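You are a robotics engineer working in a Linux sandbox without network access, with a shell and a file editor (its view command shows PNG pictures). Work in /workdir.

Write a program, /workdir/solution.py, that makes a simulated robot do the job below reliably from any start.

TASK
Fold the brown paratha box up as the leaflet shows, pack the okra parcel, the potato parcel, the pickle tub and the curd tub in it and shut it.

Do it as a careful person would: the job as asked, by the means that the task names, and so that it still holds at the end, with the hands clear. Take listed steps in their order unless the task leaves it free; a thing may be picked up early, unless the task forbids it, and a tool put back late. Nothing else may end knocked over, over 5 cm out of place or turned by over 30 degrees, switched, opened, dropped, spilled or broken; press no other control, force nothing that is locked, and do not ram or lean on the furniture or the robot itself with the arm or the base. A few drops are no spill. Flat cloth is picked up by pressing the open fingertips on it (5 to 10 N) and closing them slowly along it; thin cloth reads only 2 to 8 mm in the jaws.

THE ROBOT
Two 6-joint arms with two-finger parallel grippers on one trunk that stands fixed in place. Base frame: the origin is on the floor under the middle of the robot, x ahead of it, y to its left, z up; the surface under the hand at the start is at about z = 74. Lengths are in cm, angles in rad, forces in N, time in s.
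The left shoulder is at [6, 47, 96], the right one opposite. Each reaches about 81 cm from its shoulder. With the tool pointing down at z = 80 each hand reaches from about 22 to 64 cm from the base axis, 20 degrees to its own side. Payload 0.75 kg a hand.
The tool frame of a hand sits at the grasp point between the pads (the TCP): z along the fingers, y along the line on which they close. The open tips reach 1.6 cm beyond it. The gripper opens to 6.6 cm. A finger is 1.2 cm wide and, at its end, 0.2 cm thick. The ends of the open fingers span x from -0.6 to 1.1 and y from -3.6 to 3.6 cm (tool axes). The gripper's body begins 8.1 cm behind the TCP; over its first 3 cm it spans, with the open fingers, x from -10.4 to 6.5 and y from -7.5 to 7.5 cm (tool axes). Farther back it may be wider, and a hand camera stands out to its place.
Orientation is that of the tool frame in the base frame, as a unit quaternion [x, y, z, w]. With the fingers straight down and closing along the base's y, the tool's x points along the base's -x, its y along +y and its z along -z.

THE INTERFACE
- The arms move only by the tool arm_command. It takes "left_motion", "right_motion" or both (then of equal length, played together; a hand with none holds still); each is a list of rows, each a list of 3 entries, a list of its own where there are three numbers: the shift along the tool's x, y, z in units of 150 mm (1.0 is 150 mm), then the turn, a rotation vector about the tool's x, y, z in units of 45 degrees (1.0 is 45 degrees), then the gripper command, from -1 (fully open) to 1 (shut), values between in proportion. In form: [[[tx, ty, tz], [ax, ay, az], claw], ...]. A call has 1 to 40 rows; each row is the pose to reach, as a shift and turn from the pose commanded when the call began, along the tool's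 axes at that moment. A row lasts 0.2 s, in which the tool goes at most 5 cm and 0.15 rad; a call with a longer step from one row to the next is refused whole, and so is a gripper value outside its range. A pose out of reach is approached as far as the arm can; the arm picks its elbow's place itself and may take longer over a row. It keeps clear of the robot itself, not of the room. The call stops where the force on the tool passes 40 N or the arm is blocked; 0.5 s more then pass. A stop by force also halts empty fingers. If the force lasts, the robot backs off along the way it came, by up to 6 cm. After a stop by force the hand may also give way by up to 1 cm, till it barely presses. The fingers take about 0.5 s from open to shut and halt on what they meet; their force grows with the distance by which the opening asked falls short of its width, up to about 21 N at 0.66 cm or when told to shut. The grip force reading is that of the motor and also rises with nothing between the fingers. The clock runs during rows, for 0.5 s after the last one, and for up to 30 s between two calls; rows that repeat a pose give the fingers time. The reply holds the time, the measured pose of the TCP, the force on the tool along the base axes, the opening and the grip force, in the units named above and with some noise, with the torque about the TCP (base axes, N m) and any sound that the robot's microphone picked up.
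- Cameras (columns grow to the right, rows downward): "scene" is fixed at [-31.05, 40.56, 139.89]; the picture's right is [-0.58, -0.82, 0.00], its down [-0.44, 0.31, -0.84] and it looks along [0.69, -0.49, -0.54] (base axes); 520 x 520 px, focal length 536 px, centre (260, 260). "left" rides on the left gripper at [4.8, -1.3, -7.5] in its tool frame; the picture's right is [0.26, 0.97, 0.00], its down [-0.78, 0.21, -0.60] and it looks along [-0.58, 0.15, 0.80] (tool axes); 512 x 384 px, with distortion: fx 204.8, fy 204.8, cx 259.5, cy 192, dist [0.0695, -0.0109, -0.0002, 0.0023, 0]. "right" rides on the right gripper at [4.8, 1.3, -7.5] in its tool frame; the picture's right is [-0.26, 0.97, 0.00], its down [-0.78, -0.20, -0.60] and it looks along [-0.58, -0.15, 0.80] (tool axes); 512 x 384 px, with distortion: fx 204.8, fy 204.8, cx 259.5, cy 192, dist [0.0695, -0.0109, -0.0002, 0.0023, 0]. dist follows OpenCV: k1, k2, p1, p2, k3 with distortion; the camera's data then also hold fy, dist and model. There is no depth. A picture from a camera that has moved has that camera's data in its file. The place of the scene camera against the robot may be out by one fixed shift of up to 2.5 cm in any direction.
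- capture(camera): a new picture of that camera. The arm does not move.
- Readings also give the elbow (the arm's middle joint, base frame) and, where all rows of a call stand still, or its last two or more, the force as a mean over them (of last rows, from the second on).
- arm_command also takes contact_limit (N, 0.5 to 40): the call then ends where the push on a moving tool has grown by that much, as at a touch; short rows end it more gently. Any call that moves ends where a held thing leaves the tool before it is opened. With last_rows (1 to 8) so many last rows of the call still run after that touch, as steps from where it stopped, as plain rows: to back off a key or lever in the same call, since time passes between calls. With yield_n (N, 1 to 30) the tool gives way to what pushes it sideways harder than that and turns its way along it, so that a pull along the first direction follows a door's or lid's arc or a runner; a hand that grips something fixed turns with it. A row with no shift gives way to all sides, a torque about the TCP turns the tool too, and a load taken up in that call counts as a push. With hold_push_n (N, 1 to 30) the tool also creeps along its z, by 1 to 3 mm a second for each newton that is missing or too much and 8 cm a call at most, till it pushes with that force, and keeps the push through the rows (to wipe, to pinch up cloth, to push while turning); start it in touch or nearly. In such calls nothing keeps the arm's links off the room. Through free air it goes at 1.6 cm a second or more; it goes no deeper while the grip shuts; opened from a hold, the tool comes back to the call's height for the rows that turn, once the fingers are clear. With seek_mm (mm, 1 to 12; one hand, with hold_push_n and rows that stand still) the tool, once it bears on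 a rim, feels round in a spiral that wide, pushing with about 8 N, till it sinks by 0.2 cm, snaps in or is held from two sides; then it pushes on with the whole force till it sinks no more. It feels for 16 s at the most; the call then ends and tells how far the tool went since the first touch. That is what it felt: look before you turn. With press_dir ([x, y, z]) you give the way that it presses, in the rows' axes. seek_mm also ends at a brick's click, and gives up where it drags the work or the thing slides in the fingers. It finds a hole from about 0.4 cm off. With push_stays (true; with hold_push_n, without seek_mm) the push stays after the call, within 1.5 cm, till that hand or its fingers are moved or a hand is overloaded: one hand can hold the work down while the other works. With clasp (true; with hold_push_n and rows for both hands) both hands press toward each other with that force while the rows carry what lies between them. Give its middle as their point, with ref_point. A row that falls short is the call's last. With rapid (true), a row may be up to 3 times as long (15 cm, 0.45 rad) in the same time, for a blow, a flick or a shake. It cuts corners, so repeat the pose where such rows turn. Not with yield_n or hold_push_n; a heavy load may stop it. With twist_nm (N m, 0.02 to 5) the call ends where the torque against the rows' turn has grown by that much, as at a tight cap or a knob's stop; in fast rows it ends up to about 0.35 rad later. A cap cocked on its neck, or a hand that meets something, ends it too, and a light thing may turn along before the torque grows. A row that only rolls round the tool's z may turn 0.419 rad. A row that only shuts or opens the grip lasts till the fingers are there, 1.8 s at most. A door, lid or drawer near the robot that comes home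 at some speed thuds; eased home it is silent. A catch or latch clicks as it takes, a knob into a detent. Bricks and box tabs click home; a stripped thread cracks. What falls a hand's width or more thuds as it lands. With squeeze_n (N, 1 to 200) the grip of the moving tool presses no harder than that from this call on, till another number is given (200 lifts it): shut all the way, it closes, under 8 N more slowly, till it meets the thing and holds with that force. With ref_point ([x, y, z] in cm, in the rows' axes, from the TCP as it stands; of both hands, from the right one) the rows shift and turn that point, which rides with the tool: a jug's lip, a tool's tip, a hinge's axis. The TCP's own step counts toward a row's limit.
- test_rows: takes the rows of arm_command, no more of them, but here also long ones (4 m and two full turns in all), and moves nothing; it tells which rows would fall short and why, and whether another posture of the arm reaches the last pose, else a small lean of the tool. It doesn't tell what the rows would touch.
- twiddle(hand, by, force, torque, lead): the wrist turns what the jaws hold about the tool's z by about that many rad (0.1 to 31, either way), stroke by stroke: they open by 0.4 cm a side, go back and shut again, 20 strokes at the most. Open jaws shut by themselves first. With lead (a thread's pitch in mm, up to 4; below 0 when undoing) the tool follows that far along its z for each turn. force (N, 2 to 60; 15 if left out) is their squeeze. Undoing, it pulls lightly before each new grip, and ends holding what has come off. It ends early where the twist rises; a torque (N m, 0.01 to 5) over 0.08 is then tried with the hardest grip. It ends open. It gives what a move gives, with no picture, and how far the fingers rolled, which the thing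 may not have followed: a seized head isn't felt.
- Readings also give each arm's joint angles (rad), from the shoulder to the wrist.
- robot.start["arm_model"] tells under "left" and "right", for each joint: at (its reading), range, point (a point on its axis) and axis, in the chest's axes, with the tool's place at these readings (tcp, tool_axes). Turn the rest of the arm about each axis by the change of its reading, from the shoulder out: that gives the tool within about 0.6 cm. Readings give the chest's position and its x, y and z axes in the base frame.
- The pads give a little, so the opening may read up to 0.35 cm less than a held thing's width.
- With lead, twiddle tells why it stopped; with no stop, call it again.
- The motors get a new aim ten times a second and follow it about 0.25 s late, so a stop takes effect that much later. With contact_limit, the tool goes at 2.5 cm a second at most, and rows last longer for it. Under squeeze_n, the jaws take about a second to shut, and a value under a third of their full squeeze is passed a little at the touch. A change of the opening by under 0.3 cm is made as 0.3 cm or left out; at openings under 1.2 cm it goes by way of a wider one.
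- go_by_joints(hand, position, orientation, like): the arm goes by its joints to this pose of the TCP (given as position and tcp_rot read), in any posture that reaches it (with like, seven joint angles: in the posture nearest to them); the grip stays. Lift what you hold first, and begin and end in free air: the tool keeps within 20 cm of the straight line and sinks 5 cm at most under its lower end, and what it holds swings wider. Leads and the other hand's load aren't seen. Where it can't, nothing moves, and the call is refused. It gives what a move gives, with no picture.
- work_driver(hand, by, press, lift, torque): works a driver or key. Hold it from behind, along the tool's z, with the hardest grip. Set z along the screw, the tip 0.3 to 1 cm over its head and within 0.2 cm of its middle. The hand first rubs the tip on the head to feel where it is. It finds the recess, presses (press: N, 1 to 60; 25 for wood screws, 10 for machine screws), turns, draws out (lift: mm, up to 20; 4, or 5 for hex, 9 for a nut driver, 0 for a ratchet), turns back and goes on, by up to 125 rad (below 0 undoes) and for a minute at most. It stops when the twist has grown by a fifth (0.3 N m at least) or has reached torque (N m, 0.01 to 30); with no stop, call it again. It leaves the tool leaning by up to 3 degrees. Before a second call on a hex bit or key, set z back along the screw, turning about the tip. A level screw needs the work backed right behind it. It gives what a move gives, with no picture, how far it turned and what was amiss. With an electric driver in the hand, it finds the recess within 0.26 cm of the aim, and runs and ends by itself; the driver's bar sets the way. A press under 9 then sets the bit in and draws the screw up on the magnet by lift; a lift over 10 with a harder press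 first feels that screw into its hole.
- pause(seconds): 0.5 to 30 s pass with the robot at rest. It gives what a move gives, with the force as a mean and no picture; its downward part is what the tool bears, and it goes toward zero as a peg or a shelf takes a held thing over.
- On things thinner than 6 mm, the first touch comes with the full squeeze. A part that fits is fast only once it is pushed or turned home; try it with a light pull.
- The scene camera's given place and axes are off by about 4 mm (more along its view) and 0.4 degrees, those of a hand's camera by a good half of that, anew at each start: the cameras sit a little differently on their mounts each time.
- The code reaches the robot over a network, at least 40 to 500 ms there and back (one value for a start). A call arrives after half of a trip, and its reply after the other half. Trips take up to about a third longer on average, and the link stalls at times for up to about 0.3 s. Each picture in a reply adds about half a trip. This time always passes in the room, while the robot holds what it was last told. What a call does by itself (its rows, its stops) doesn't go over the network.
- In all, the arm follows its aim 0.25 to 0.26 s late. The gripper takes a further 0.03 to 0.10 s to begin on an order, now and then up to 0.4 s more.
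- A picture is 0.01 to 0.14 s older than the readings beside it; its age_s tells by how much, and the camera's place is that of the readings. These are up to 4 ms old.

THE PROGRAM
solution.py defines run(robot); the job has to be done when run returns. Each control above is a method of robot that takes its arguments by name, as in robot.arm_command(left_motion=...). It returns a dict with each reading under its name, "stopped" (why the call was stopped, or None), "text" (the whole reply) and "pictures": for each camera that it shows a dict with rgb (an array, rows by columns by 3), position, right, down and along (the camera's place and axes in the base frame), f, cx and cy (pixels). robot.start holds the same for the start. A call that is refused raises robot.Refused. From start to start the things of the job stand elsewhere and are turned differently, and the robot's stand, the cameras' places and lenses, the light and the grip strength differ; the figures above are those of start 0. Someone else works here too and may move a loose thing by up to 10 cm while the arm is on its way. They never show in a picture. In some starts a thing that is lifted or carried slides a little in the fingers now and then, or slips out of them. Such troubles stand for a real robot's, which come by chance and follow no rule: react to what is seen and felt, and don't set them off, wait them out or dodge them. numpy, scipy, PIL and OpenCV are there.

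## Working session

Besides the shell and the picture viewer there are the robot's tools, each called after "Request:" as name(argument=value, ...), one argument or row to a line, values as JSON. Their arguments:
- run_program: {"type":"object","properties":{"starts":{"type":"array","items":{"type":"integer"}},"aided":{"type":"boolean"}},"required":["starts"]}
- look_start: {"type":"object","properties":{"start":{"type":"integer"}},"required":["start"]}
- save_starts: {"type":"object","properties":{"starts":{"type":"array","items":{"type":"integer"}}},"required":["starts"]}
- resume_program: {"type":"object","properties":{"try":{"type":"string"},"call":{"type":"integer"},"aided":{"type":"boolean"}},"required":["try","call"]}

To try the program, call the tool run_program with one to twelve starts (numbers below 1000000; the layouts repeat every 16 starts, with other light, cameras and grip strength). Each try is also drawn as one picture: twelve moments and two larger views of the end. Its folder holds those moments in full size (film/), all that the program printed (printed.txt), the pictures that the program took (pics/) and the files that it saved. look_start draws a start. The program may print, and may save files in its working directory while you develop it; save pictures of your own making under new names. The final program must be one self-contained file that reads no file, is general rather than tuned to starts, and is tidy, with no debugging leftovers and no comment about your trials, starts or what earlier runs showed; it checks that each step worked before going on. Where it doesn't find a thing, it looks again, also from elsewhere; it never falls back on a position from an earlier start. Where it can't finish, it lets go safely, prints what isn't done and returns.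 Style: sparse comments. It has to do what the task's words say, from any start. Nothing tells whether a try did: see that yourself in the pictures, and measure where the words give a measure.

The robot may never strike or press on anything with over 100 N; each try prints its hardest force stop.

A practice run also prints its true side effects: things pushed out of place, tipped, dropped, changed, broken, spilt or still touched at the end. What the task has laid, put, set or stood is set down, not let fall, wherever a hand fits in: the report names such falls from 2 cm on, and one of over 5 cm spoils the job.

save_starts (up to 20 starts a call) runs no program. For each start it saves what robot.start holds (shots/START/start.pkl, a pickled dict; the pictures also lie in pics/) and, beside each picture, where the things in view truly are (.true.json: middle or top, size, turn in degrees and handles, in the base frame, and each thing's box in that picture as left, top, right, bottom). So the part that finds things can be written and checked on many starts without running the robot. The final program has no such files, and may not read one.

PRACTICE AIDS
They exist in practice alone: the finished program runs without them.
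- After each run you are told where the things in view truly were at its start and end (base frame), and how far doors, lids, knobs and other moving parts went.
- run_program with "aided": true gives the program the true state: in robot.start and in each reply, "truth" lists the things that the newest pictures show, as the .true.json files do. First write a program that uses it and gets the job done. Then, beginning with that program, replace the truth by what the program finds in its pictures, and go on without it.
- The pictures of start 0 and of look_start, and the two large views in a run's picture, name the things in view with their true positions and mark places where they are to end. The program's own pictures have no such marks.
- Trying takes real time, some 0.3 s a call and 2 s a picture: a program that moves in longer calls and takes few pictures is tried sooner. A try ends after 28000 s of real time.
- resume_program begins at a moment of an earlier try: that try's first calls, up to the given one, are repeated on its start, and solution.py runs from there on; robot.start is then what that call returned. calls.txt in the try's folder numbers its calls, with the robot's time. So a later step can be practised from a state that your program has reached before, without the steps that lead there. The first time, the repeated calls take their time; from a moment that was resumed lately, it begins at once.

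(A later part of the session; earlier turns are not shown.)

Request:
run_program(
  starts=[2,3,4,5,6,9,10,11,12,14,15,20],
  aided=true,
)

```text
start 2: the program ran to its end; ended at 645 s after 349 calls; force stops 0; side effects: none; picture: runs/073_start2/film.png
truly, at the start (base frame, cm): brown paratha box middle [34.7, -37.1, 74.1], turned -177.0 degrees; okra parcel middle [44.2, 1.4, 75.6], turned 99.0 degrees; brown paratha box inside top [34.7, -37.2, 74.2], turned -177.0 degrees; potato parcel middle [43.0, 8.1, 75.6], turned 101.0 degrees; pickle tub middle [32.1, -1.0, 75.8], turned 100.0 degrees; curd tub middle [30.8, 6.1, 75.8], turned 100.0 degrees; order tray middle [38.9, 3.9, 74.6], turned 100.0 degrees; brown paratha box front wall middle [34.0, -24.6, 74.1], turned to -0.0 degrees (shut 90.0, open 0.0); brown paratha box wall top middle [33.9, -21.7, 74.1], turned to -0.0 degrees (shut 90.0, open 0.0); brown paratha box inner wall middle [33.7, -18.9, 74.1], turned to -0.0 degrees (shut 90.0, open 0.0); brown paratha box right front ear middle [21.9, -25.2, 74.1], turned to -0.0 degrees (shut 90.0, open 0.0); brown paratha box right side middle [22.5, -37.8, 74.1], turned to 0.0 degrees (shut 90.0, open 0.0); brown paratha box left front ear middle [46.2, -23.8, 74.1], turned to -0.0 degrees (shut 90.0, open 0.0); brown paratha box left side middle [46.9, -36.5, 74.1], turned to 0.0 degrees (shut 90.0, open 0.0); brown paratha box back wall middle [35.4, -49.7, 74.1], turned to -0.0 degrees (shut 90.0, open 0.0); brown paratha box right back ear middle [23.3, -50.3, 74.1], turned to 0.0 degrees (shut 90.0, open 0.0)
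truly, at the end (base frame, cm): brown paratha box middle [19.4, -37.1, 74.1], turned -176.0 degrees; okra parcel middle [44.2, 1.4, 75.6], turned 99.0 degrees; brown paratha box inside top [19.4, -37.2, 74.2], turned -176.0 degrees; potato parcel middle [43.0, 8.1, 75.6], turned 101.0 degrees; pickle tub middle [32.1, -1.0, 75.8], turned 100.0 degrees; curd tub middle [30.8, 6.1, 75.8], turned 100.0 degrees; brown paratha box left side middle [31.6, -36.4, 74.1], turned to 0.0 degrees (shut 90.0, open 0.0); brown paratha box left front ear middle [30.8, -23.8, 74.1], turned to 0.1 degrees (shut 90.0, open 0.0); brown paratha box left back ear middle [32.3, -48.9, 74.1], turned to 0.3 degrees (shut 90.0, open 0.0); brown paratha box front wall middle [18.6, -24.6, 74.1], turned to 0.0 degrees (shut 90.0, open 0.0); brown paratha box wall top middle [18.4, -21.7, 74.1], turned to -0.1 degrees (shut 90.0, open 0.0); brown paratha box back wall middle [20.2, -49.7, 74.1], turned to -0.0 degrees (shut 90.0, open 0.0); brown paratha box inner wall middle [18.3, -19.0, 74.1], turned to 0.2 degrees (shut 90.0, open 0.0); brown paratha box right side middle [7.2, -37.9, 74.1], turned to 0.0 degrees (shut 90.0, open 0.0); brown paratha box left lid wing middle [32.3, -61.5, 74.1], turned to 0.2 degrees (shut 90.0, open 0.0); leaflet middle [64.8, -30.0, 87.3], turned -89.0 degrees
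truly, parts that move: brown paratha box front wall turns from 90 (shut) to 0 (open) degrees: -0 at the start, -0.3 to 0.2 on the way, 0 at the end; brown paratha box wall top turns from 90 (shut) to 0 (open) degrees: -0 at the start, -0.7 to 4.4 on the way, -0.1 at the end; brown paratha box inner wall turns from 90 (shut) to 0 (open) degrees: -0 at the start, -1 to 5.1 on the way, 0.2 at the end; brown paratha box right front ear turns from 90 (shut) to 0 (open) degrees: -0 at the start, -0 to 0.2 on the way, -0 at the end; brown paratha box right side turns from 90 (shut) to 0 (open) degrees: 0 at the start, 0 to 0.1 on the way, 0 at the end; brown paratha box left front ear turns from 90 (shut) to 0 (open) degrees: -0 at the start, -0 to 0.3 on the way, 0.1 at the end; brown paratha box left side turns from 90 (shut) to 0 (open) degrees: 0 at the start, 0 to 7.3 on the way, 0 at the end; brown paratha box back wall turns from 90 (shut) to 0 (open) degrees: -0 at the start, -0.3 to 0.1 on the way, -0 at the end

start 3: the program ran to its end; ended at 596 s after 384 calls; force stops 2, the hardest at 40 N; side effects: none; picture: runs/073_start3/film.png
truly, at the start (base frame, cm): brown paratha box middle [36.4, -29.6, 74.1], turned -166.0 degrees; okra parcel middle [37.1, 1.5, 75.6], turned 24.0 degrees; brown paratha box inside top [36.4, -29.8, 74.2], turned -166.0 degrees; potato parcel middle [43.2, 4.3, 75.6], turned 26.0 degrees; pickle tub middle [31.7, 12.6, 75.8], turned 25.0 degrees; curd tub middle [38.3, 15.6, 75.8], turned 25.0 degrees; order tray middle [38.1, 7.3, 74.6], turned 25.0 degrees; brown paratha box back wall middle [39.3, -41.9, 74.1], turned to -0.0 degrees (shut 90.0, open 0.0); brown paratha box left side middle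 [48.2, -26.8, 74.1], turned to 0.0 degrees (shut 90.0, open 0.0); brown paratha box right side middle [24.5, -32.5, 74.1], turned to 0.0 degrees (shut 90.0, open 0.0); brown paratha box front wall middle [33.4, -17.4, 74.1], turned to -0.0 degrees (shut 90.0, open 0.0); brown paratha box left back ear middle [51.1, -38.9, 74.1], turned to 0.0 degrees (shut 90.0, open 0.0); brown paratha box wall top middle [32.7, -14.7, 74.1], turned to -0.0 degrees (shut 90.0, open 0.0); brown paratha box right back ear middle [27.4, -44.6, 74.1], turned to 0.0 degrees (shut 90.0, open 0.0); brown paratha box inner wall middle [32.1, -11.9, 74.1], turned to 0.0 degrees (shut 90.0, open 0.0); brown paratha box left front ear middle [45.2, -14.5, 74.1], turned to -0.0 degrees (shut 90.0, open 0.0)
truly, at the end (base frame, cm): brown paratha box middle [32.4, -27.4, 74.1], turned -170.0 degrees; okra parcel middle [36.8, 2.6, 75.6], turned 22.0 degrees; brown paratha box inside top [32.4, -27.5, 74.2], turned -170.0 degrees; potato parcel middle [43.0, 5.3, 75.6], turned 24.0 degrees; pickle tub middle [31.8, 13.8, 75.8], turned 23.0 degrees; curd tub middle [38.4, 16.7, 75.8], turned 23.0 degrees; brown paratha box left lid wing middle [47.7, -50.3, 74.1], turned to 0.2 degrees (shut 90.0, open 0.0); brown paratha box left back ear middle [46.4, -37.7, 74.1], turned to 0.1 degrees (shut 90.0, open 0.0); brown paratha box lid middle [36.5, -51.8, 74.1], turned to 0.0 degrees (shut 90.0, open 0.0); brown paratha box lid flap middle [38.4, -63.4, 74.1], turned to 0.4 degrees (shut 90.0, open 0.0); brown paratha box back wall middle [34.4, -39.8, 74.1], turned to -0.0 degrees (shut 90.0, open 0.0); leaflet middle [65.5, -32.9, 87.3], turned -85.0 degrees; brown paratha box right lid wing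 middle [25.4, -54.1, 74.1], turned to 0.2 degrees (shut 90.0, open 0.0); brown paratha box left side middle [44.4, -25.4, 74.1], turned to 0.1 degrees (shut 90.0, open 0.0); brown paratha box right back ear middle [22.4, -41.7, 74.1], turned to 0.1 degrees (shut 90.0, open 0.0); okra tiffin tier middle [37.3, 62.5, 76.4], turned -90.0 degrees
truly, parts that move: brown paratha box back wall turns from 90 (shut) to 0 (open) degrees: -0 at the start, -0.3 to -0 on the way, -0 at the end; brown paratha box left side turns from 90 (shut) to 0 (open) degrees: 0 at the start, 0 to 0.2 on the way, 0.1 at the end; brown paratha box right side turns from 90 (shut) to 0 (open) degrees: 0 at the start, 0 to 0.2 on the way, 0.2 at the end; brown paratha box front wall turns from 90 (shut) to 0 (open) degrees: -0 at the start, -0.1 to 0.1 on the way, -0 at the end; brown paratha box left back ear turns from 90 (shut) to 0 (open) degrees: 0 at the start, 0 to 0.1 on the way, 0.1 at the end; brown paratha box wall top turns from 90 (shut) to 0 (open) degrees: -0 at the start, -0.3 to 1.7 on the way, -0.2 at the end; brown paratha box right back ear turns from 90 (shut) to 0 (open) degrees: 0 at the start, 0 to 0.1 on the way, 0.1 at the end; brown paratha box inner wall turns from 90 (shut) to 0 (open) degrees: 0 at the start, -0.1 to 5.2 on the way, 0.3 at the end

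start 4: the program ran to its end; ended at 621 s after 309 calls; force stops 0; side effects: order box on the floor; order box left front ear is still touched; picture: runs/073_start4/film.png
truly, at the start (base frame, cm): brown paratha box middle [43.6, -25.6, 74.1], turned 175.0 degrees; okra parcel middle [63.8, 14.5, 75.6], turned 148.0 degrees; brown paratha box inside top [43.6, -25.7, 74.2], turned 175.0 degrees; potato parcel middle [58.0, 18.1, 75.6], turned 149.0 degrees; pickle tub middle [57.6, 3.9, 75.8], turned 149.0 degrees; curd tub middle [51.4, 7.7, 75.8], turned 149.0 degrees; brown paratha box right side middle [31.4, -24.5, 74.1], turned to 0.0 degrees (shut 90.0, open 0.0); brown paratha box right front ear middle [32.6, -11.9, 74.1], turned to -0.0 degrees (shut 90.0, open 0.0); brown paratha box front wall middle [44.7, -13.1, 74.1], turned to -0.0 degrees (shut 90.0, open 0.0); brown paratha box wall top middle [45.0, -10.3, 74.1], turned to -0.0 degrees (shut 90.0, open 0.0); brown paratha box inner wall middle [45.2, -7.5, 74.1], turned to -0.0 degrees (shut 90.0, open 0.0); order tray middle [58.4, 12.2, 74.6], turned 149.0 degrees; brown paratha box right back ear middle [30.3, -37.0, 74.1], turned to 0.0 degrees (shut 90.0, open 0.0); brown paratha box back wall middle [42.5, -38.1, 74.1], turned to -0.0 degrees (shut 90.0, open 0.0); brown paratha box left side middle [55.8, -26.7, 74.1], turned to 0.0 degrees (shut 90.0, open 0.0); brown paratha box left front ear middle [56.9, -14.1, 74.1], turned to -0.0 degrees (shut 90.0, open 0.0)
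truly, at the end (base frame, cm): brown paratha box middle [16.0, -21.0, 10.3], turned -8.0 degrees; okra parcel middle [63.8, 14.5, 75.6], turned 148.0 degrees; potato parcel middle [58.0, 18.1, 75.6], turned 149.0 degrees; pickle tub middle [57.6, 3.9, 75.8], turned 149.0 degrees; curd tub middle [51.4, 7.7, 75.8], turned 149.0 degrees; leaflet middle [79.9, -27.5, 87.3], turned -105.0 degrees; okra tiffin tier middle [52.3, 62.5, 76.4], turned -90.0 degrees; order tray middle [58.4, 12.2, 74.6], turned 149.0 degrees
truly, parts that move: brown paratha box right side turns from 90 (shut) to 0 (open) degrees: 0 at the start, -0.1 to 0.1 on the way, -0.1 at the end; brown paratha box right front ear turns from 90 (shut) to 0 (open) degrees: -0 at the start, -0.1 to 0.1 on the way, -0 at the end; brown paratha box front wall turns from 90 (shut) to 0 (open) degrees: -0 at the start, -0.2 to 0.2 on the way, 0.1 at the end; brown paratha box wall top turns from 90 (shut) to 0 (open) degrees: -0 at the start, -0.5 to 1.8 on the way, -0.1 at the end; brown paratha box inner wall turns from 90 (shut) to 0 (open) degrees: -0 at the start, -0.2 to 5.4 on the way, 0.1 at the end; brown paratha box right back ear turns from 90 (shut) to 0 (open) degrees: 0 at the start, -0.1 to 0.1 on the way, -0.1 at the end; brown paratha box back wall turns from 90 (shut) to 0 (open) degrees: -0 at the start, -0.2 to 0.1 on the way, 0.1 at the end; brown paratha box left side turns from 90 (shut) to 0 (open) degrees: 0 at the start, -1.2 to 7 on the way, -1.2 at the end

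start 5: the program ran to its end; ended at 605 s after 412 calls; force stops 4, the hardest at 40 N; side effects: none; picture: runs/073_start5/film.png
truly, at the start (base frame, cm): brown paratha box middle [49.7, -27.2, 74.1], turned -171.0 degrees; okra parcel middle [58.0, 9.8, 75.6], turned 136.0 degrees; brown paratha box inside top [49.8, -27.4, 74.2], turned -171.0 degrees; potato parcel middle [53.0, 14.4, 75.6], turned 138.0 degrees; pickle tub middle [49.8, 0.6, 75.8], turned 137.0 degrees; curd tub middle [44.5, 5.5, 75.8], turned 137.0 degrees; brown paratha box right front ear middle [35.7, -16.7, 74.1], turned to -0.0 degrees (shut 90.0, open 0.0); brown paratha box right side middle [37.7, -29.2, 74.1], turned to 0.0 degrees (shut 90.0, open 0.0); brown paratha box front wall middle [47.7, -14.8, 74.1], turned to -0.0 degrees (shut 90.0, open 0.0); brown paratha box wall top middle [47.3, -12.0, 74.1], turned to -0.0 degrees (shut 90.0, open 0.0); brown paratha box inner wall middle [46.8, -9.3, 74.1], turned to -0.0 degrees (shut 90.0, open 0.0); order tray middle [52.2, 8.6, 74.6], turned 137.0 degrees; brown paratha box right back ear middle [39.7, -41.5, 74.1], turned to 0.0 degrees (shut 90.0, open 0.0); brown paratha box back wall middle [51.7, -39.7, 74.1], turned to -0.0 degrees (shut 90.0, open 0.0); brown paratha box left front ear middle [59.8, -12.8, 74.1], turned to -0.0 degrees (shut 90.0, open 0.0); brown paratha box left side middle [61.8, -25.3, 74.1], turned to 0.0 degrees (shut 90.0, open 0.0)
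truly, at the end (base frame, cm): brown paratha box middle [61.5, -25.3, 74.1], turned -167.0 degrees; okra parcel middle [58.0, 9.8, 75.6], turned 136.0 degrees; brown paratha box inside top [61.5, -25.5, 74.2], turned -167.0 degrees; potato parcel middle [53.0, 14.4, 75.6], turned 138.0 degrees; pickle tub middle [49.8, 0.6, 75.8], turned 137.0 degrees; curd tub middle [44.5, 5.5, 75.8], turned 137.0 degrees; brown paratha box right lid wing middle [55.9, -52.4, 74.1], turned to 0.1 degrees (shut 90.0, open 0.0); brown paratha box right back ear middle [52.4, -40.2, 74.1], turned to 0.5 degrees (shut 90.0, open 0.0); brown paratha box lid middle [66.9, -49.5, 74.1], turned to 0.0 degrees (shut 90.0, open 0.0); brown paratha box lid flap middle [69.5, -61.0, 74.1], turned to 1.0 degrees (shut 90.0, open 0.0); brown paratha box back wall middle [64.3, -37.6, 74.1], turned to -0.0 degrees (shut 90.0, open 0.0); brown paratha box left lid wing middle [78.1, -47.4, 74.1], turned to 0.5 degrees (shut 90.0, open 0.0); brown paratha box right side middle [49.6, -28.0, 74.1], turned to 0.1 degrees (shut 90.0, open 0.0); brown paratha box left back ear middle [76.1, -34.9, 74.1], turned to 0.3 degrees (shut 90.0, open 0.0); brown paratha box left side middle [73.4, -22.7, 74.1], turned to -0.0 degrees (shut 90.0, open 0.0); brown paratha box right front ear middle [46.9, -15.7, 74.1], turned to 0.5 degrees (shut 90.0, open 0.0)
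truly, parts that move: brown paratha box right front ear turns from 90 (shut) to 0 (open) degrees: -0 at the start, -0 to 0.8 on the way, 0.5 at the end; brown paratha box right side turns from 90 (shut) to 0 (open) degrees: 0 at the start, -0.1 to 8.8 on the way, 0.1 at the end; brown paratha box front wall turns from 90 (shut) to 0 (open) degrees: -0 at the start, -0 to 0.7 on the way, 0.1 at the end; brown paratha box wall top turns from 90 (shut) to 0 (open) degrees: -0 at the start, -0 to -0 on the way, 0 at the end; brown paratha box inner wall turns from 90 (shut) to 0 (open) degrees: -0 at the start, -0.1 to -0 on the way, -0 at the end; brown paratha box right back ear turns from 90 (shut) to 0 (open) degrees: 0 at the start, 0 to 0.5 on the way, 0.5 at the end; brown paratha box back wall turns from 90 (shut) to 0 (open) degrees: -0 at the start, -0.3 to 0.2 on the way, -0 at the end; brown paratha box left front ear turns from 90 (shut) to 0 (open) degrees: -0 at the start, -0 to 0.3 on the way, 0.1 at the end

start 6: the program ran to its end; ended at 573 s after 370 calls; force stops 1, the hardest at 40 N; side effects: none; picture: runs/073_start6/film.png
truly, at the start (base frame, cm): brown paratha box middle [38.6, -13.0, 74.1], turned 173.0 degrees; okra parcel middle [44.7, 30.8, 75.6], turned -138.0 degrees; brown paratha box inside top [38.6, -13.2, 74.2], turned 173.0 degrees; potato parcel middle [39.7, 26.2, 75.6], turned -136.0 degrees; pickle tub middle [53.2, 21.9, 75.8], turned -137.0 degrees; curd tub middle [47.9, 17.0, 75.8], turned -137.0 degrees; order tray middle [45.5, 25.0, 74.6], turned -137.0 degrees; brown paratha box inner wall middle [40.8, 5.0, 74.1], turned to -0.0 degrees (shut 90.0, open 0.0); brown paratha box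 wall top middle [40.4, 2.3, 74.1], turned to -0.0 degrees (shut 90.0, open 0.0); brown paratha box right side middle [26.5, -11.6, 74.1], turned to 0.0 degrees (shut 90.0, open 0.0); brown paratha box front wall middle [40.1, -0.6, 74.1], turned to -0.0 degrees (shut 90.0, open 0.0); brown paratha box right front ear middle [28.0, 1.0, 74.1], turned to -0.0 degrees (shut 90.0, open 0.0); brown paratha box right back ear middle [25.0, -24.0, 74.1], turned to 0.0 degrees (shut 90.0, open 0.0); brown paratha box left front ear middle [52.2, -1.9, 74.1], turned to -0.0 degrees (shut 90.0, open 0.0); brown paratha box back wall middle [37.1, -25.5, 74.1], turned to -0.0 degrees (shut 90.0, open 0.0); brown paratha box left side middle [50.7, -14.5, 74.1], turned to 0.0 degrees (shut 90.0, open 0.0)
truly, at the end (base frame, cm): brown paratha box middle [27.9, -11.4, 74.1], turned 169.0 degrees; okra parcel middle [44.7, 30.8, 75.6], turned -138.0 degrees; brown paratha box inside top [27.9, -11.5, 74.2], turned 169.0 degrees; potato parcel middle [39.7, 26.2, 75.6], turned -136.0 degrees; pickle tub middle [53.2, 21.9, 75.8], turned -137.0 degrees; curd tub middle [47.9, 17.0, 75.8], turned -137.0 degrees; brown paratha box inner wall middle [31.4, 6.5, 74.1], turned to 0.3 degrees (shut 90.0, open 0.0); brown paratha box wall top middle [30.9, 3.7, 74.1], turned to 0.1 degrees (shut 90.0, open 0.0); brown paratha box front wall middle [30.4, 1.0, 74.1], turned to 0.2 degrees (shut 90.0, open 0.0); brown paratha box left front ear middle [42.3, -1.3, 74.1], turned to 0.3 degrees (shut 90.0, open 0.0); brown paratha box right front ear middle [18.4, 3.4, 74.1], turned to 0.0 degrees (shut 90.0, open 0.0); brown paratha box left side middle [39.9, -13.7, 74.1], turned to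 0.0 degrees (shut 90.0, open 0.0); brown paratha box right side middle [15.9, -9.0, 74.1], turned to 0.1 degrees (shut 90.0, open 0.0); order tray middle [45.5, 25.0, 74.6], turned -137.0 degrees; brown paratha box back wall middle [25.5, -23.7, 74.1], turned to -0.1 degrees (shut 90.0, open 0.0); brown paratha box left back ear middle [37.4, -26.0, 74.1], turned to 0.3 degrees (shut 90.0, open 0.0)
truly, parts that move: brown paratha box inner wall turns from 90 (shut) to 0 (open) degrees: -0 at the start, -0.9 to 4.9 on the way, 0.3 at the end; brown paratha box wall top turns from 90 (shut) to 0 (open) degrees: -0 at the start, -0.1 to 5.1 on the way, 0.1 at the end; brown paratha box right side turns from 90 (shut) to 0 (open) degrees: 0 at the start, 0 to 7.8 on the way, 0.1 at the end; brown paratha box front wall turns from 90 (shut) to 0 (open) degrees: -0 at the start, -0.2 to 0.2 on the way, 0.2 at the end; brown paratha box right front ear turns from 90 (shut) to 0 (open) degrees: -0 at the start, -0 to 0.2 on the way, 0 at the end; brown paratha box right back ear turns from 90 (shut) to 0 (open) degrees: 0 at the start, 0 to 0.3 on the way, 0.1 at the end; brown paratha box left front ear turns from 90 (shut) to 0 (open) degrees: -0 at the start, -0 to 0.3 on the way, 0.3 at the end; brown paratha box back wall turns from 90 (shut) to 0 (open) degrees: -0 at the start, -0.3 to 0.1 on the way, -0.1 at the end

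start 9: the program ran to its end; ended at 364 s after 229 calls; force stops 0; side effects: order box left back ear is still touched; picture: runs/073_start9/film.png
truly, at the start (base frame, cm): brown paratha box middle [27.0, -28.3, 74.1], turned 167.0 degrees; okra parcel middle [51.3, 7.6, 75.6], turned 110.0 degrees; brown paratha box inside top [27.0, -28.4, 74.2], turned 167.0 degrees; potato parcel middle [48.8, 13.9, 75.6], turned 112.0 degrees; pickle tub middle [39.9, 2.9, 75.8], turned 111.0 degrees; curd tub middle [37.3, 9.6, 75.8], turned 111.0 degrees; order tray middle [45.6, 9.0, 74.6], turned 111.0 degrees; brown paratha box wall top middle [30.6, -13.3, 74.1], turned to -0.0 degrees (shut 90.0, open 0.0); brown paratha box front wall middle [29.9, -16.1, 74.1], turned to -0.0 degrees (shut 90.0, open 0.0); brown paratha box inner wall middle [31.2, -10.6, 74.1], turned to -0.0 degrees (shut 90.0, open 0.0); brown paratha box left front ear middle [41.8, -18.8, 74.1], turned to -0.0 degrees (shut 90.0, open 0.0); brown paratha box left side middle [38.9, -31.1, 74.1], turned to 0.0 degrees (shut 90.0, open 0.0); brown paratha box back wall middle [24.1, -40.5, 74.1], turned to -0.0 degrees (shut 90.0, open 0.0); brown paratha box left back ear middle [35.9, -43.3, 74.1], turned to 0.0 degrees (shut 90.0, open 0.0); leaflet middle [64.8, -31.6, 87.3], turned -88.0 degrees
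truly, at the end (base frame, cm): brown paratha box middle [11.1, -34.9, 73.3], turned 180.0 degrees; okra parcel middle [51.3, 7.6, 75.6], turned 110.0 degrees; potato parcel middle [48.8, 13.9, 75.6], turned 112.0 degrees; pickle tub middle [39.9, 2.9, 75.8], turned 111.0 degrees; curd tub middle [37.3, 9.6, 75.8], turned 111.0 degrees; brown paratha box left side middle [22.0, -34.9, 78.8], turned to -0.1 degrees (shut 90.0, open 0.0); brown paratha box left front ear middle [21.9, -22.2, 78.9], turned to 0.5 degrees (shut 90.0, open 0.0); brown paratha box left back ear middle [21.9, -47.4, 78.8], turned to 0.3 degrees (shut 90.0, open 0.0); brown paratha box front wall middle [11.1, -22.3, 73.3], turned to -0.0 degrees (shut 90.0, open 0.0); brown paratha box wall top middle [11.1, -19.5, 73.3], turned to -0.2 degrees (shut 90.0, open 0.0); brown paratha box inner wall middle [11.1, -16.7, 73.3], turned to 0.2 degrees (shut 90.0, open 0.0); brown paratha box back wall middle [11.1, -47.5, 73.2], turned to 0.0 degrees (shut 90.0, open 0.0); brown paratha box left lid wing middle [21.2, -60.1, 78.4], turned to 0.1 degrees (shut 90.0, open 0.0); brown paratha box right side middle [0.3, -34.9, 67.7], turned to 0.0 degrees (shut 90.0, open 0.0); brown paratha box right front ear middle [0.3, -22.2, 67.7], turned to -0.1 degrees (shut 90.0, open 0.0); leaflet middle [64.8, -31.6, 87.3], turned -88.0 degrees
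truly, parts that move: brown paratha box wall top turns from 90 (shut) to 0 (open) degrees: -0 at the start, -0.6 to 4 on the way, -0.2 at the end; brown paratha box front wall turns from 90 (shut) to 0 (open) degrees: -0 at the start, -0.3 to 0.2 on the way, -0 at the end; brown paratha box inner wall turns from 90 (shut) to 0 (open) degrees: -0 at the start, -0.4 to 5.8 on the way, 0.2 at the end; brown paratha box left front ear turns from 90 (shut) to 0 (open) degrees: -0 at the start, -0 to 0.5 on the way, 0.5 at the end; brown paratha box left side turns from 90 (shut) to 0 (open) degrees: 0 at the start, -0.1 to 7.4 on the way, -0.1 at the end; brown paratha box back wall turns from 90 (shut) to 0 (open) degrees: -0 at the start, -0 to 0.1 on the way, 0 at the end; brown paratha box left back ear turns from 90 (shut) to 0 (open) degrees: 0 at the start, 0 to 0.3 on the way, 0.3 at the end; brown paratha box left lid wing turns from 90 (shut) to 0 (open) degrees: 0 at the start, 0 to 0.1 on the way, 0.1 at the end

start 10: the program ran to its end; ended at 560 s after 387 calls; force stops 2, the hardest at 40 N; side effects: none; picture: runs/073_start10/film.png
truly, at the start (base frame, cm): brown paratha box middle [33.2, -27.6, 74.1], turned 152.0 degrees; okra parcel middle [41.5, 15.9, 75.6], turned -102.0 degrees; brown paratha box inside top [33.1, -27.7, 74.2], turned 152.0 degrees; potato parcel middle [40.1, 9.2, 75.6], turned -100.0 degrees; pickle tub middle [53.6, 13.6, 75.8], turned -101.0 degrees; curd tub middle [52.1, 6.6, 75.8], turned -101.0 degrees; order tray middle [45.5, 11.6, 74.6], turned -101.0 degrees; brown paratha box front wall middle [39.0, -16.5, 74.1], turned to -0.0 degrees (shut 90.0, open 0.0); brown paratha box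 wall top middle [40.4, -14.0, 74.1], turned to -0.0 degrees (shut 90.0, open 0.0); brown paratha box inner wall middle [41.7, -11.5, 74.1], turned to -0.0 degrees (shut 90.0, open 0.0); brown paratha box right front ear middle [28.3, -10.7, 74.1], turned to -0.0 degrees (shut 90.0, open 0.0); brown paratha box right side middle [22.4, -21.9, 74.1], turned to 0.0 degrees (shut 90.0, open 0.0); brown paratha box left front ear middle [49.8, -22.1, 74.1], turned to -0.0 degrees (shut 90.0, open 0.0); brown paratha box left side middle [43.9, -33.3, 74.1], turned to 0.0 degrees (shut 90.0, open 0.0); brown paratha box back wall middle [27.3, -38.7, 74.1], turned to -0.0 degrees (shut 90.0, open 0.0); leaflet middle [64.9, -34.0, 87.3], turned -104.0 degrees
truly, at the end (base frame, cm): brown paratha box middle [16.4, -36.1, 74.1], turned 160.0 degrees; okra parcel middle [41.5, 15.9, 75.6], turned -102.0 degrees; brown paratha box inside top [16.3, -36.2, 74.2], turned 160.0 degrees; potato parcel middle [40.1, 9.2, 75.6], turned -100.0 degrees; pickle tub middle [53.6, 13.6, 75.8], turned -101.0 degrees; curd tub middle [52.1, 6.6, 75.8], turned -101.0 degrees; brown paratha box left side middle [27.9, -40.2, 74.1], turned to -0.0 degrees (shut 90.0, open 0.0); brown paratha box left front ear middle [32.1, -28.3, 74.1], turned to 0.2 degrees (shut 90.0, open 0.0); brown paratha box front wall middle [20.7, -24.2, 74.1], turned to 0.1 degrees (shut 90.0, open 0.0); brown paratha box wall top middle [21.6, -21.6, 74.1], turned to -0.1 degrees (shut 90.0, open 0.0); brown paratha box left back ear middle [23.6, -51.9, 74.1], turned to 0.6 degrees (shut 90.0, open 0.0); brown paratha box inner wall middle [22.6, -18.9, 74.1], turned to 0.1 degrees (shut 90.0, open 0.0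); brown paratha box back wall middle [12.1, -47.9, 74.1], turned to -0.0 degrees (shut 90.0, open 0.0); brown paratha box right side middle [4.9, -31.9, 74.1], turned to 0.1 degrees (shut 90.0, open 0.0); brown paratha box right front ear middle [9.2, -20.0, 74.1], turned to 0.0 degrees (shut 90.0, open 0.0); leaflet middle [64.9, -34.0, 87.3], turned -104.0 degrees
truly, parts that move: brown paratha box front wall turns from 90 (shut) to 0 (open) degrees: -0 at the start, -0.3 to 0.2 on the way, 0.1 at the end; brown paratha box wall top turns from 90 (shut) to 0 (open) degrees: -0 at the start, -0.6 to 4.9 on the way, -0.1 at the end; brown paratha box inner wall turns from 90 (shut) to 0 (open) degrees: -0 at the start, -0.8 to 6.2 on the way, 0.1 at the end; brown paratha box right front ear turns from 90 (shut) to 0 (open) degrees: -0 at the start, -0 to 0.2 on the way, 0 at the end; brown paratha box right side turns from 90 (shut) to 0 (open) degrees: 0 at the start, 0 to 0.2 on the way, 0.1 at the end; brown paratha box left front ear turns from 90 (shut) to 0 (open) degrees: -0 at the start, -0 to 0.3 on the way, 0.2 at the end; brown paratha box left side turns from 90 (shut) to 0 (open) degrees: 0 at the start, 0 to 9 on the way, -0 at the end; brown paratha box back wall turns from 90 (shut) to 0 (open) degrees: -0 at the start, -0.2 to 0.1 on the way, -0 at the end

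start 11: the program ran to its end; ended at 617 s after 419 calls; force stops 3, the hardest at 44 N; side effects: none; picture: runs/073_start11/film.png
truly, at the start (base frame, cm): brown paratha box middle [41.9, -17.5, 74.1], turned -179.0 degrees; okra parcel middle [46.7, 21.5, 75.6], turned 119.0 degrees; brown paratha box inside top [41.9, -17.7, 74.2], turned -179.0 degrees; potato parcel middle [43.3, 27.4, 75.6], turned 121.0 degrees; pickle tub middle [36.1, 15.2, 75.8], turned 120.0 degrees; curd tub middle [32.5, 21.5, 75.8], turned 120.0 degrees; brown paratha box front wall middle [41.7, -5.0, 74.1], turned to -0.0 degrees (shut 90.0, open 0.0); brown paratha box wall top middle [41.6, -2.1, 74.1], turned to -0.0 degrees (shut 90.0, open 0.0); brown paratha box right side middle [29.7, -17.7, 74.1], turned to 0.0 degrees (shut 90.0, open 0.0); brown paratha box right front ear middle [29.5, -5.1, 74.1], turned to -0.0 degrees (shut 90.0, open 0.0); brown paratha box inner wall middle [41.6, 0.7, 74.1], turned to -0.0 degrees (shut 90.0, open 0.0); brown paratha box left side middle [54.1, -17.4, 74.1], turned to 0.0 degrees (shut 90.0, open 0.0); brown paratha box left front ear middle [53.8, -4.7, 74.1], turned to -0.0 degrees (shut 90.0, open 0.0); brown paratha box back wall middle [42.1, -30.1, 74.1], turned to -0.0 degrees (shut 90.0, open 0.0); brown paratha box right back ear middle [29.9, -30.2, 74.1], turned to 0.0 degrees (shut 90.0, open 0.0); brown paratha box left back ear middle [54.2, -29.9, 74.1], turned to 0.0 degrees (shut 90.0, open 0.0)
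truly, at the end (base frame, cm): brown paratha box middle [49.2, -15.2, 74.1], turned 175.0 degrees; okra parcel middle [46.7, 21.5, 75.6], turned 119.0 degrees; brown paratha box inside top [49.2, -15.3, 74.2], turned 175.0 degrees; potato parcel middle [43.3, 27.4, 75.6], turned 121.0 degrees; pickle tub middle [36.1, 15.2, 75.8], turned 120.0 degrees; curd tub middle [32.5, 21.5, 75.8], turned 120.0 degrees; brown paratha box right lid wing middle [35.9, -39.4, 74.1], turned to 0.1 degrees (shut 90.0, open 0.0); brown paratha box lid middle [47.2, -39.9, 74.1], turned to 0.0 degrees (shut 90.0, open 0.0); brown paratha box right back ear middle [36.1, -26.7, 74.1], turned to 0.8 degrees (shut 90.0, open 0.0); brown paratha box lid flap middle [46.3, -51.7, 74.1], turned to 0.4 degrees (shut 90.0, open 0.0); brown paratha box back wall middle [48.2, -27.7, 74.1], turned to -0.0 degrees (shut 90.0, open 0.0); brown paratha box left lid wing middle [58.5, -41.2, 74.1], turned to 0.3 degrees (shut 90.0, open 0.0); brown paratha box right side middle [37.1, -14.2, 74.1], turned to 0.1 degrees (shut 90.0, open 0.0); order tray middle [40.8, 22.1, 74.6], turned 120.0 degrees; brown paratha box left side middle [61.4, -16.2, 74.1], turned to 0.1 degrees (shut 90.0, open 0.0); brown paratha box right front ear middle [38.1, -1.6, 74.1], turned to 0.3 degrees (shut 90.0, open 0.0)
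truly, parts that move: brown paratha box front wall turns from 90 (shut) to 0 (open) degrees: -0 at the start, -0 to 0.5 on the way, 0.1 at the end; brown paratha box wall top turns from 90 (shut) to 0 (open) degrees: -0 at the start, -0 to -0 on the way, -0 at the end; brown paratha box right side turns from 90 (shut) to 0 (open) degrees: 0 at the start, -0.2 to 8.2 on the way, 0.1 at the end; brown paratha box right front ear turns from 90 (shut) to 0 (open) degrees: -0 at the start, -0 to 0.5 on the way, 0.3 at the end; brown paratha box inner wall turns from 90 (shut) to 0 (open) degrees: -0 at the start, -0 to -0 on the way, -0 at the end; brown paratha box left side turns from 90 (shut) to 0 (open) degrees: 0 at the start, 0 to 7.6 on the way, 0.1 at the end; brown paratha box left front ear turns from 90 (shut) to 0 (open) degrees: -0 at the start, -0 to 0.2 on the way, 0.2 at the end; brown paratha box back wall turns from 90 (shut) to 0 (open) degrees: -0 at the start, -0.3 to 0.2 on the way, -0 at the end

start 12: the program ran to its end; ended at 604 s after 397 calls; force stops 0; side effects: order box right front ear is still touched; picture: runs/073_start12/film.png
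truly, at the start (base frame, cm): brown paratha box middle [27.9, -9.9, 74.1], turned 164.0 degrees; okra parcel middle [41.0, 19.6, 75.6], turned 84.0 degrees; brown paratha box inside top [27.9, -10.1, 74.2], turned 164.0 degrees; potato parcel middle [41.6, 26.4, 75.6], turned 86.0 degrees; pickle tub middle [28.7, 20.6, 75.8], turned 85.0 degrees; curd tub middle [29.4, 27.7, 75.8], turned 85.0 degrees; order tray middle [36.5, 23.4, 74.6], turned 85.0 degrees; brown paratha box front wall middle [31.3, 2.2, 74.1], turned to -0.0 degrees (shut 90.0, open 0.0); brown paratha box left front ear middle [43.1, -1.1, 74.1], turned to -0.0 degrees (shut 90.0, open 0.0); brown paratha box wall top middle [32.1, 4.9, 74.1], turned to -0.0 degrees (shut 90.0, open 0.0); brown paratha box left side middle [39.7, -13.3, 74.1], turned to 0.0 degrees (shut 90.0, open 0.0); brown paratha box inner wall middle [32.8, 7.6, 74.1], turned to -0.0 degrees (shut 90.0, open 0.0); brown paratha box right front ear middle [19.6, 5.5, 74.1], turned to -0.0 degrees (shut 90.0, open 0.0); brown paratha box right side middle [16.1, -6.6, 74.1], turned to -0.0 degrees (shut 90.0, open 0.0); brown paratha box back wall middle [24.5, -22.0, 74.1], turned to -0.0 degrees (shut 90.0, open 0.0); brown paratha box left back ear middle [36.2, -25.3, 74.1], turned to 0.0 degrees (shut 90.0, open 0.0)
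truly, at the end (base frame, cm): brown paratha box middle [18.4, -18.1, 74.1], turned 162.0 degrees; okra parcel middle [41.0, 19.6, 75.6], turned 84.0 degrees; brown paratha box inside top [18.4, -18.3, 74.2], turned 162.0 degrees; potato parcel middle [41.6, 26.4, 75.6], turned 86.0 degrees; pickle tub middle [28.7, 20.6, 75.8], turned 85.0 degrees; curd tub middle [29.4, 27.7, 75.8], turned 85.0 degrees; brown paratha box left side middle [30.1, -21.9, 74.1], turned to 0.0 degrees (shut 90.0, open 0.0); brown paratha box left back ear middle [26.2, -33.8, 74.1], turned to 0.5 degrees (shut 90.0, open 0.0); brown paratha box left front ear middle [33.9, -9.9, 74.1], turned to 0.4 degrees (shut 90.0, open 0.0); brown paratha box back wall middle [14.6, -30.1, 74.1], turned to 0.0 degrees (shut 90.0, open 0.0); brown paratha box front wall middle [22.3, -6.2, 74.1], turned to 0.0 degrees (shut 90.0, open 0.0); brown paratha box wall top middle [23.2, -3.5, 74.1], turned to -0.1 degrees (shut 90.0, open 0.0); brown paratha box inner wall middle [24.1, -0.8, 74.1], turned to 0.1 degrees (shut 90.0, open 0.0); brown paratha box left lid wing middle [21.5, -45.6, 74.1], turned to 0.2 degrees (shut 90.0, open 0.0); brown paratha box right side middle [6.8, -14.4, 74.1], turned to -0.9 degrees (shut 90.0, open 0.0); brown paratha box lid middle [10.8, -41.7, 74.1], turned to -0.0 degrees (shut 90.0, open 0.0)
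truly, parts that move: brown paratha box front wall turns from 90 (shut) to 0 (open) degrees: -0 at the start, -0.4 to 0.3 on the way, 0 at the end; brown paratha box left front ear turns from 90 (shut) to 0 (open) degrees: -0 at the start, -0 to 0.6 on the way, 0.4 at the end; brown paratha box wall top turns from 90 (shut) to 0 (open) degrees: -0 at the start, -0.5 to 2.2 on the way, -0.1 at the end; brown paratha box left side turns from 90 (shut) to 0 (open) degrees: 0 at the start, -0.1 to 8.3 on the way, 0 at the end; brown paratha box inner wall turns from 90 (shut) to 0 (open) degrees: -0 at the start, -0 to 7 on the way, 0.1 at the end; brown paratha box right front ear turns from 90 (shut) to 0 (open) degrees: -0 at the start, -0 to 0.3 on the way, 0.3 at the end; brown paratha box right side turns from 90 (shut) to 0 (open) degrees: -0 at the start, -1 to 0.1 on the way, -0.9 at the end; brown paratha box back wall turns from 90 (shut) to 0 (open) degrees: -0 at the start, -0.2 to 0.2 on the way, 0 at the end

start 14: the program ran to its end; ended at 591 s after 356 calls; force stops 0; side effects: order box right front ear is still touched; picture: runs/073_start14/film.png
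truly, at the start (base frame, cm): brown paratha box middle [33.2, -23.1, 74.1], turned -172.0 degrees; okra parcel middle [40.9, 16.9, 75.6], turned -87.0 degrees; brown paratha box inside top [33.2, -23.3, 74.2], turned -172.0 degrees; potato parcel middle [41.4, 10.2, 75.6], turned -85.0 degrees; pickle tub middle [53.2, 18.0, 75.8], turned -86.0 degrees; curd tub middle [53.7, 10.8, 75.8], turned -86.0 degrees; brown paratha box left side middle [45.3, -21.4, 74.1], turned to 0.0 degrees (shut 90.0, open 0.0); brown paratha box left back ear middle [47.0, -33.8, 74.1], turned to 0.0 degrees (shut 90.0, open 0.0); brown paratha box back wall middle [35.0, -35.6, 74.1], turned to -0.0 degrees (shut 90.0, open 0.0); brown paratha box left front ear middle [43.4, -8.9, 74.1], turned to -0.0 degrees (shut 90.0, open 0.0); brown paratha box front wall middle [31.4, -10.7, 74.1], turned to -0.0 degrees (shut 90.0, open 0.0); brown paratha box wall top middle [31.0, -7.9, 74.1], turned to -0.0 degrees (shut 90.0, open 0.0); order tray middle [45.9, 13.9, 74.6], turned -86.0 degrees; brown paratha box right side middle [21.1, -24.9, 74.1], turned to 0.0 degrees (shut 90.0, open 0.0); brown paratha box inner wall middle [30.6, -5.1, 74.1], turned to -0.0 degrees (shut 90.0, open 0.0); brown paratha box right back ear middle [22.9, -37.3, 74.1], turned to 0.0 degrees (shut 90.0, open 0.0)
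truly, at the end (base frame, cm): brown paratha box middle [20.4, -21.0, 74.1], turned -177.0 degrees; okra parcel middle [40.9, 16.9, 75.6], turned -87.0 degrees; brown paratha box inside top [20.4, -21.2, 74.2], turned -177.0 degrees; potato parcel middle [41.4, 10.2, 75.6], turned -85.0 degrees; pickle tub middle [53.2, 18.0, 75.8], turned -86.0 degrees; curd tub middle [53.7, 10.8, 75.8], turned -86.0 degrees; brown paratha box lid flap middle [22.6, -57.5, 74.1], turned to 0.1 degrees (shut 90.0, open 0.0); brown paratha box lid middle [21.9, -45.8, 74.1], turned to -0.0 degrees (shut 90.0, open 0.0); brown paratha box right lid wing middle [10.6, -46.8, 74.1], turned to 0.4 degrees (shut 90.0, open 0.0); brown paratha box left lid wing middle [33.2, -45.5, 74.1], turned to 0.6 degrees (shut 90.0, open 0.0); brown paratha box back wall middle [21.1, -33.6, 74.1], turned to -0.0 degrees (shut 90.0, open 0.0); brown paratha box right back ear middle [9.0, -34.2, 74.1], turned to -0.1 degrees (shut 90.0, open 0.0); brown paratha box left back ear middle [33.3, -32.8, 74.1], turned to 0.2 degrees (shut 90.0, open 0.0); brown paratha box right side middle [8.2, -21.8, 74.1], turned to -0.5 degrees (shut 90.0, open 0.0); brown paratha box left side middle [32.6, -20.3, 74.1], turned to 0.0 degrees (shut 90.0, open 0.0); order tray middle [45.9, 13.9, 74.6], turned -86.0 degrees
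truly, parts that move: brown paratha box left side turns from 90 (shut) to 0 (open) degrees: 0 at the start, 0 to 7.4 on the way, 0 at the end; brown paratha box left back ear turns from 90 (shut) to 0 (open) degrees: 0 at the start, 0 to 0.2 on the way, 0.2 at the end; brown paratha box back wall turns from 90 (shut) to 0 (open) degrees: -0 at the start, -0.2 to 0.2 on the way, -0 at the end; brown paratha box left front ear turns from 90 (shut) to 0 (open) degrees: -0 at the start, -0 to 0.4 on the way, 0.4 at the end; brown paratha box front wall turns from 90 (shut) to 0 (open) degrees: -0 at the start, -0.1 to 0.3 on the way, 0 at the end; brown paratha box wall top turns from 90 (shut) to 0 (open) degrees: -0 at the start, -0.2 to 4.2 on the way, -0.1 at the end; brown paratha box right side turns from 90 (shut) to 0 (open) degrees: 0 at the start, -0.6 to 0 on the way, -0.5 at the end; brown paratha box inner wall turns from 90 (shut) to 0 (open) degrees: -0 at the start, -0.9 to 4.2 on the way, 0.1 at the end

start 15: the program ran to its end; ended at 565 s after 406 calls; force stops 0; side effects: none; picture: runs/073_start15/film.png
truly, at the start (base frame, cm): brown paratha box middle [35.1, -20.5, 74.1], turned -175.0 degrees; okra parcel middle [49.2, 15.7, 75.6], turned 96.0 degrees; brown paratha box inside top [35.1, -20.6, 74.2], turned -175.0 degrees; potato parcel middle [48.3, 22.5, 75.6], turned 98.0 degrees; pickle tub middle [37.0, 14.0, 75.8], turned 97.0 degrees; curd tub middle [36.1, 21.1, 75.8], turned 97.0 degrees; brown paratha box front wall middle [34.1, -7.9, 74.1], turned to -0.0 degrees (shut 90.0, open 0.0); brown paratha box wall top middle [33.8, -5.1, 74.1], turned to -0.0 degrees (shut 90.0, open 0.0); brown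 paratha box inner wall middle [33.6, -2.3, 74.1], turned to -0.0 degrees (shut 90.0, open 0.0); order tray middle [44.0, 18.5, 74.6], turned 97.0 degrees; brown paratha box right front ear middle [21.9, -8.9, 74.1], turned to -0.0 degrees (shut 90.0, open 0.0); brown paratha box left front ear middle [46.2, -6.9, 74.1], turned to -0.0 degrees (shut 90.0, open 0.0); brown paratha box right side middle [22.9, -21.5, 74.1], turned to 0.0 degrees (shut 90.0, open 0.0); brown paratha box left side middle [47.3, -19.5, 74.1], turned to 0.0 degrees (shut 90.0, open 0.0); brown paratha box back wall middle [36.1, -33.0, 74.1], turned to -0.0 degrees (shut 90.0, open 0.0); brown paratha box right back ear middle [24.0, -33.9, 74.1], turned to 0.0 degrees (shut 90.0, open 0.0)
truly, at the end (base frame, cm): brown paratha box middle [19.6, -21.4, 74.1], turned 174.0 degrees; okra parcel middle [49.2, 15.7, 75.6], turned 96.0 degrees; potato parcel middle [48.3, 22.5, 75.6], turned 98.0 degrees; pickle tub middle [37.0, 14.0, 75.8], turned 97.0 degrees; curd tub middle [36.1, 21.1, 75.8], turned 97.0 degrees; brown paratha box left side middle [31.8, -22.6, 74.1], turned to 0.1 degrees (shut 90.0, open 0.0); brown paratha box left back ear middle [30.5, -35.0, 74.1], turned to 0.5 degrees (shut 90.0, open 0.0); brown paratha box back wall middle [18.4, -33.9, 74.1], turned to 0.0 degrees (shut 90.0, open 0.0); brown paratha box left front ear middle [33.0, -10.0, 74.1], turned to 0.3 degrees (shut 90.0, open 0.0); brown paratha box front wall middle [20.8, -8.9, 74.1], turned to 0.1 degrees (shut 90.0, open 0.0); brown paratha box left lid wing middle [28.5, -47.6, 74.1], turned to 0.1 degrees (shut 90.0, open 0.0); brown paratha box wall top middle [21.1, -6.1, 74.1], turned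 to -0.1 degrees (shut 90.0, open 0.0); brown paratha box lid middle [17.2, -46.1, 74.1], turned to -0.0 degrees (shut 90.0, open 0.0); brown paratha box right side middle [7.5, -20.3, 74.1], turned to -0.3 degrees (shut 90.0, open 0.0); brown paratha box inner wall middle [21.4, -3.3, 74.1], turned to -0.0 degrees (shut 90.0, open 0.0); brown paratha box right front ear middle [8.7, -7.7, 74.0], turned to -0.8 degrees (shut 90.0, open 0.0)
truly, parts that move: brown paratha box front wall turns from 90 (shut) to 0 (open) degrees: -0 at the start, -0.2 to 0.4 on the way, 0.1 at the end; brown paratha box wall top turns from 90 (shut) to 0 (open) degrees: -0 at the start, -0.5 to 2.3 on the way, -0.1 at the end; brown paratha box inner wall turns from 90 (shut) to 0 (open) degrees: -0 at the start, -0 to 5.7 on the way, -0 at the end; brown paratha box right front ear turns from 90 (shut) to 0 (open) degrees: -0 at the start, -0.8 to 0.1 on the way, -0.8 at the end; brown paratha box left front ear turns from 90 (shut) to 0 (open) degrees: -0 at the start, -0 to 0.6 on the way, 0.3 at the end; brown paratha box right side turns from 90 (shut) to 0 (open) degrees: 0 at the start, -0.3 to 0.1 on the way, -0.3 at the end; brown paratha box left side turns from 90 (shut) to 0 (open) degrees: 0 at the start, 0 to 8.7 on the way, 0.1 at the end; brown paratha box back wall turns from 90 (shut) to 0 (open) degrees: -0 at the start, -0.2 to 0.1 on the way, 0 at the end

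start 20: the program ran to its end; ended at 552 s after 288 calls; force stops 0; side effects: order box on the floor; picture: runs/073_start20/film.png
truly, at the start (base frame, cm): brown paratha box middle [43.6, -25.6, 74.1], turned 175.0 degrees; okra parcel middle [63.8, 14.5, 75.6], turned 148.0 degrees; brown paratha box inside top [43.6, -25.7, 74.2], turned 175.0 degrees; potato parcel middle [58.0, 18.1, 75.6], turned 149.0 degrees; pickle tub middle [57.6, 3.9, 75.8], turned 149.0 degrees; curd tub middle [51.4, 7.7, 75.8], turned 149.0 degrees; brown paratha box right front ear middle [32.6, -11.9, 74.1], turned to -0.0 degrees (shut 90.0, open 0.0); brown paratha box right side middle [31.4, -24.5, 74.1], turned to 0.0 degrees (shut 90.0, open 0.0); brown paratha box front wall middle [44.7, -13.1, 74.1], turned to -0.0 degrees (shut 90.0, open 0.0); brown paratha box wall top middle [45.0, -10.3, 74.1], turned to -0.0 degrees (shut 90.0, open 0.0); brown paratha box inner wall middle [45.2, -7.5, 74.1], turned to -0.0 degrees (shut 90.0, open 0.0); brown paratha box right back ear middle [30.3, -37.0, 74.1], turned to 0.0 degrees (shut 90.0, open 0.0); brown paratha box left front ear middle [56.9, -14.1, 74.1], turned to -0.0 degrees (shut 90.0, open 0.0); brown paratha box back wall middle [42.5, -38.1, 74.1], turned to -0.0 degrees (shut 90.0, open 0.0); brown paratha box left side middle [55.8, -26.7, 74.1], turned to 0.0 degrees (shut 90.0, open 0.0); order tray middle [58.4, 12.2, 74.6], turned 149.0 degrees
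truly, at the end (base frame, cm): brown paratha box middle [10.0, -29.1, 3.2], turned -72.0 degrees; okra parcel middle [63.8, 14.5, 75.6], turned 148.0 degrees; brown paratha box inside top [9.9, -29.1, 3.1], turned -72.0 degrees; potato parcel middle [58.0, 18.1, 75.6], turned 149.0 degrees; pickle tub middle [57.6, 3.9, 75.8], turned 149.0 degrees; curd tub middle [51.4, 7.7, 75.8], turned 149.0 degrees
truly, parts that move: brown paratha box right front ear turns from 90 (shut) to 0 (open) degrees: -0 at the start, -0.1 to 0.1 on the way, -0.1 at the end; brown paratha box right side turns from 90 (shut) to 0 (open) degrees: 0 at the start, 0 to 0 on the way, -0 at the end; brown paratha box front wall turns from 90 (shut) to 0 (open) degrees: -0 at the start, -0.1 to 0.2 on the way, 0 at the end; brown paratha box wall top turns from 90 (shut) to 0 (open) degrees: -0 at the start, -0 to 0.2 on the way, -0 at the end; brown paratha box inner wall turns from 90 (shut) to 0 (open) degrees: -0 at the start, -0.1 to -0 on the way, 0 at the end; brown paratha box right back ear turns from 90 (shut) to 0 (open) degrees: 0 at the start, -0.1 to 0.1 on the way, -0.1 at the end; brown paratha box left front ear turns from 90 (shut) to 0 (open) degrees: -0 at the start, -0 to 0.9 on the way, 0.2 at the end; brown paratha box back wall turns from 90 (shut) to 0 (open) degrees: -0 at the start, -0.2 to 0.1 on the way, -0 at the end
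```

```bash
cd /workdir/src; cat > k1.py <<'EOF'
import sys,glob,json,collections,numpy as np
run=int(sys.argv[1]); D=[];P=[]
for f in sorted(glob.glob("/workdir/runs/%03d_start*/picks.txt"%run)):
    st=f.split("start")[1].split("/")[0]
    for l in open(f):
        r=json.loads(l); r["st"]=st; r["sh"]="".join(w[0] for w in r["flap"].split())
        if r["kind"]=="down": D.append(r); r["picks"]=[]
        else: P.append(r); D[-1]["picks"].append(r); r["down"]=D[-1]
def tab(title,key,rows,ok=lambda r:r["r2"]>3):
    c=collections.defaultdict(list)
    for r in rows: c[key(r)].append(ok(r))
    print(title,"  ".join("%s: %d/%d"%(k,sum(v),len(v)) for k,v in sorted(c.items())))
if __name__=="__main__":
    print(len(D),len(P))
    tab("down contact",lambda r:r["sh"],D,lambda r:len(r["picks"])>0)
    rows=[r for r in P if abs(r["r0"])<0.8]; print(len(rows))
    for k in ("sh","cycle","N","P","S1","S2","d","slow","skew"): tab(k,lambda r:r[k],rows)
    tab("h1",lambda r:round(r["h1"]/.03)*3/100,rows); tab("sq1",lambda r:int(r["sq1"]/3)*3,rows); tab("g1-gc",lambda r:round((r["g1"]-r["gc"])/.2)*2/10,rows)
    tab("F1out",lambda r:round(r["F1"][0]/3)*3,rows); tab("F1z",lambda r:round(r["F1"][1]/4)*4,rows)
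EOF
python3 k1.py 73
```

```text
130 672
down contact iw: 16/23  lf: 11/21  llw: 16/22  ls: 30/38  rlw: 13/16  rs: 10/10
665
sh iw: 23/111  lf: 7/75  llw: 18/112  ls: 49/210  rlw: 7/89  rs: 7/68
cycle 0: 67/94  1: 16/94  2: 8/94  3: 7/95  4: 7/96  5: 4/96  6: 2/96
N 7: 32/232  13: 35/208  20: 44/225
P 0: 34/237  4: 29/209  8: 48/219
S1 6: 45/239  10: 29/222  16: 37/204
S2 4.5: 39/226  7: 34/230  10: 38/209
d -0.7: 28/235  -0.4: 43/214  -0.1: 40/216
slow 0: 49/320  1: 62/345
skew -20: 2/28  -10: 16/156  0: 35/195  10: 25/195  20: 33/91
h1 -0.06: 0/1  -0.03: 4/35  0.0: 53/241  0.03: 46/301  0.06: 8/57  0.09: 0/8  0.12: 0/3  0.15: 0/2  0.18: 0/2  0.21: 0/2  0.24: 0/1  0.27: 0/1  0.3: 0/1  0.36: 0/1  0.39: 0/2  0.42: 0/2  0.45: 0/1  0.51: 0/1  0.54: 0/1  0.57: 0/1  0.72: 0/1
sq1 0: 19/345  3: 57/256  6: 25/51  9: 4/7  12: 5/5  15: 1/1
g1-gc -1.0: 0/25  -0.8: 24/287  -0.6: 47/235  -0.4: 13/36  -0.2: 14/40  0.0: 7/26  0.2: 4/8  0.4: 2/8
F1out -6: 1/3  -3: 0/4  0: 2/38  3: 23/121  6: 27/181  9: 41/202  12: 12/82  15: 5/29  18: 0/5
F1z 0: 1/51  4: 19/133  8: 25/161  12: 27/123  16: 27/99  20: 5/36  24: 4/35  28: 2/15  32: 1/12
```

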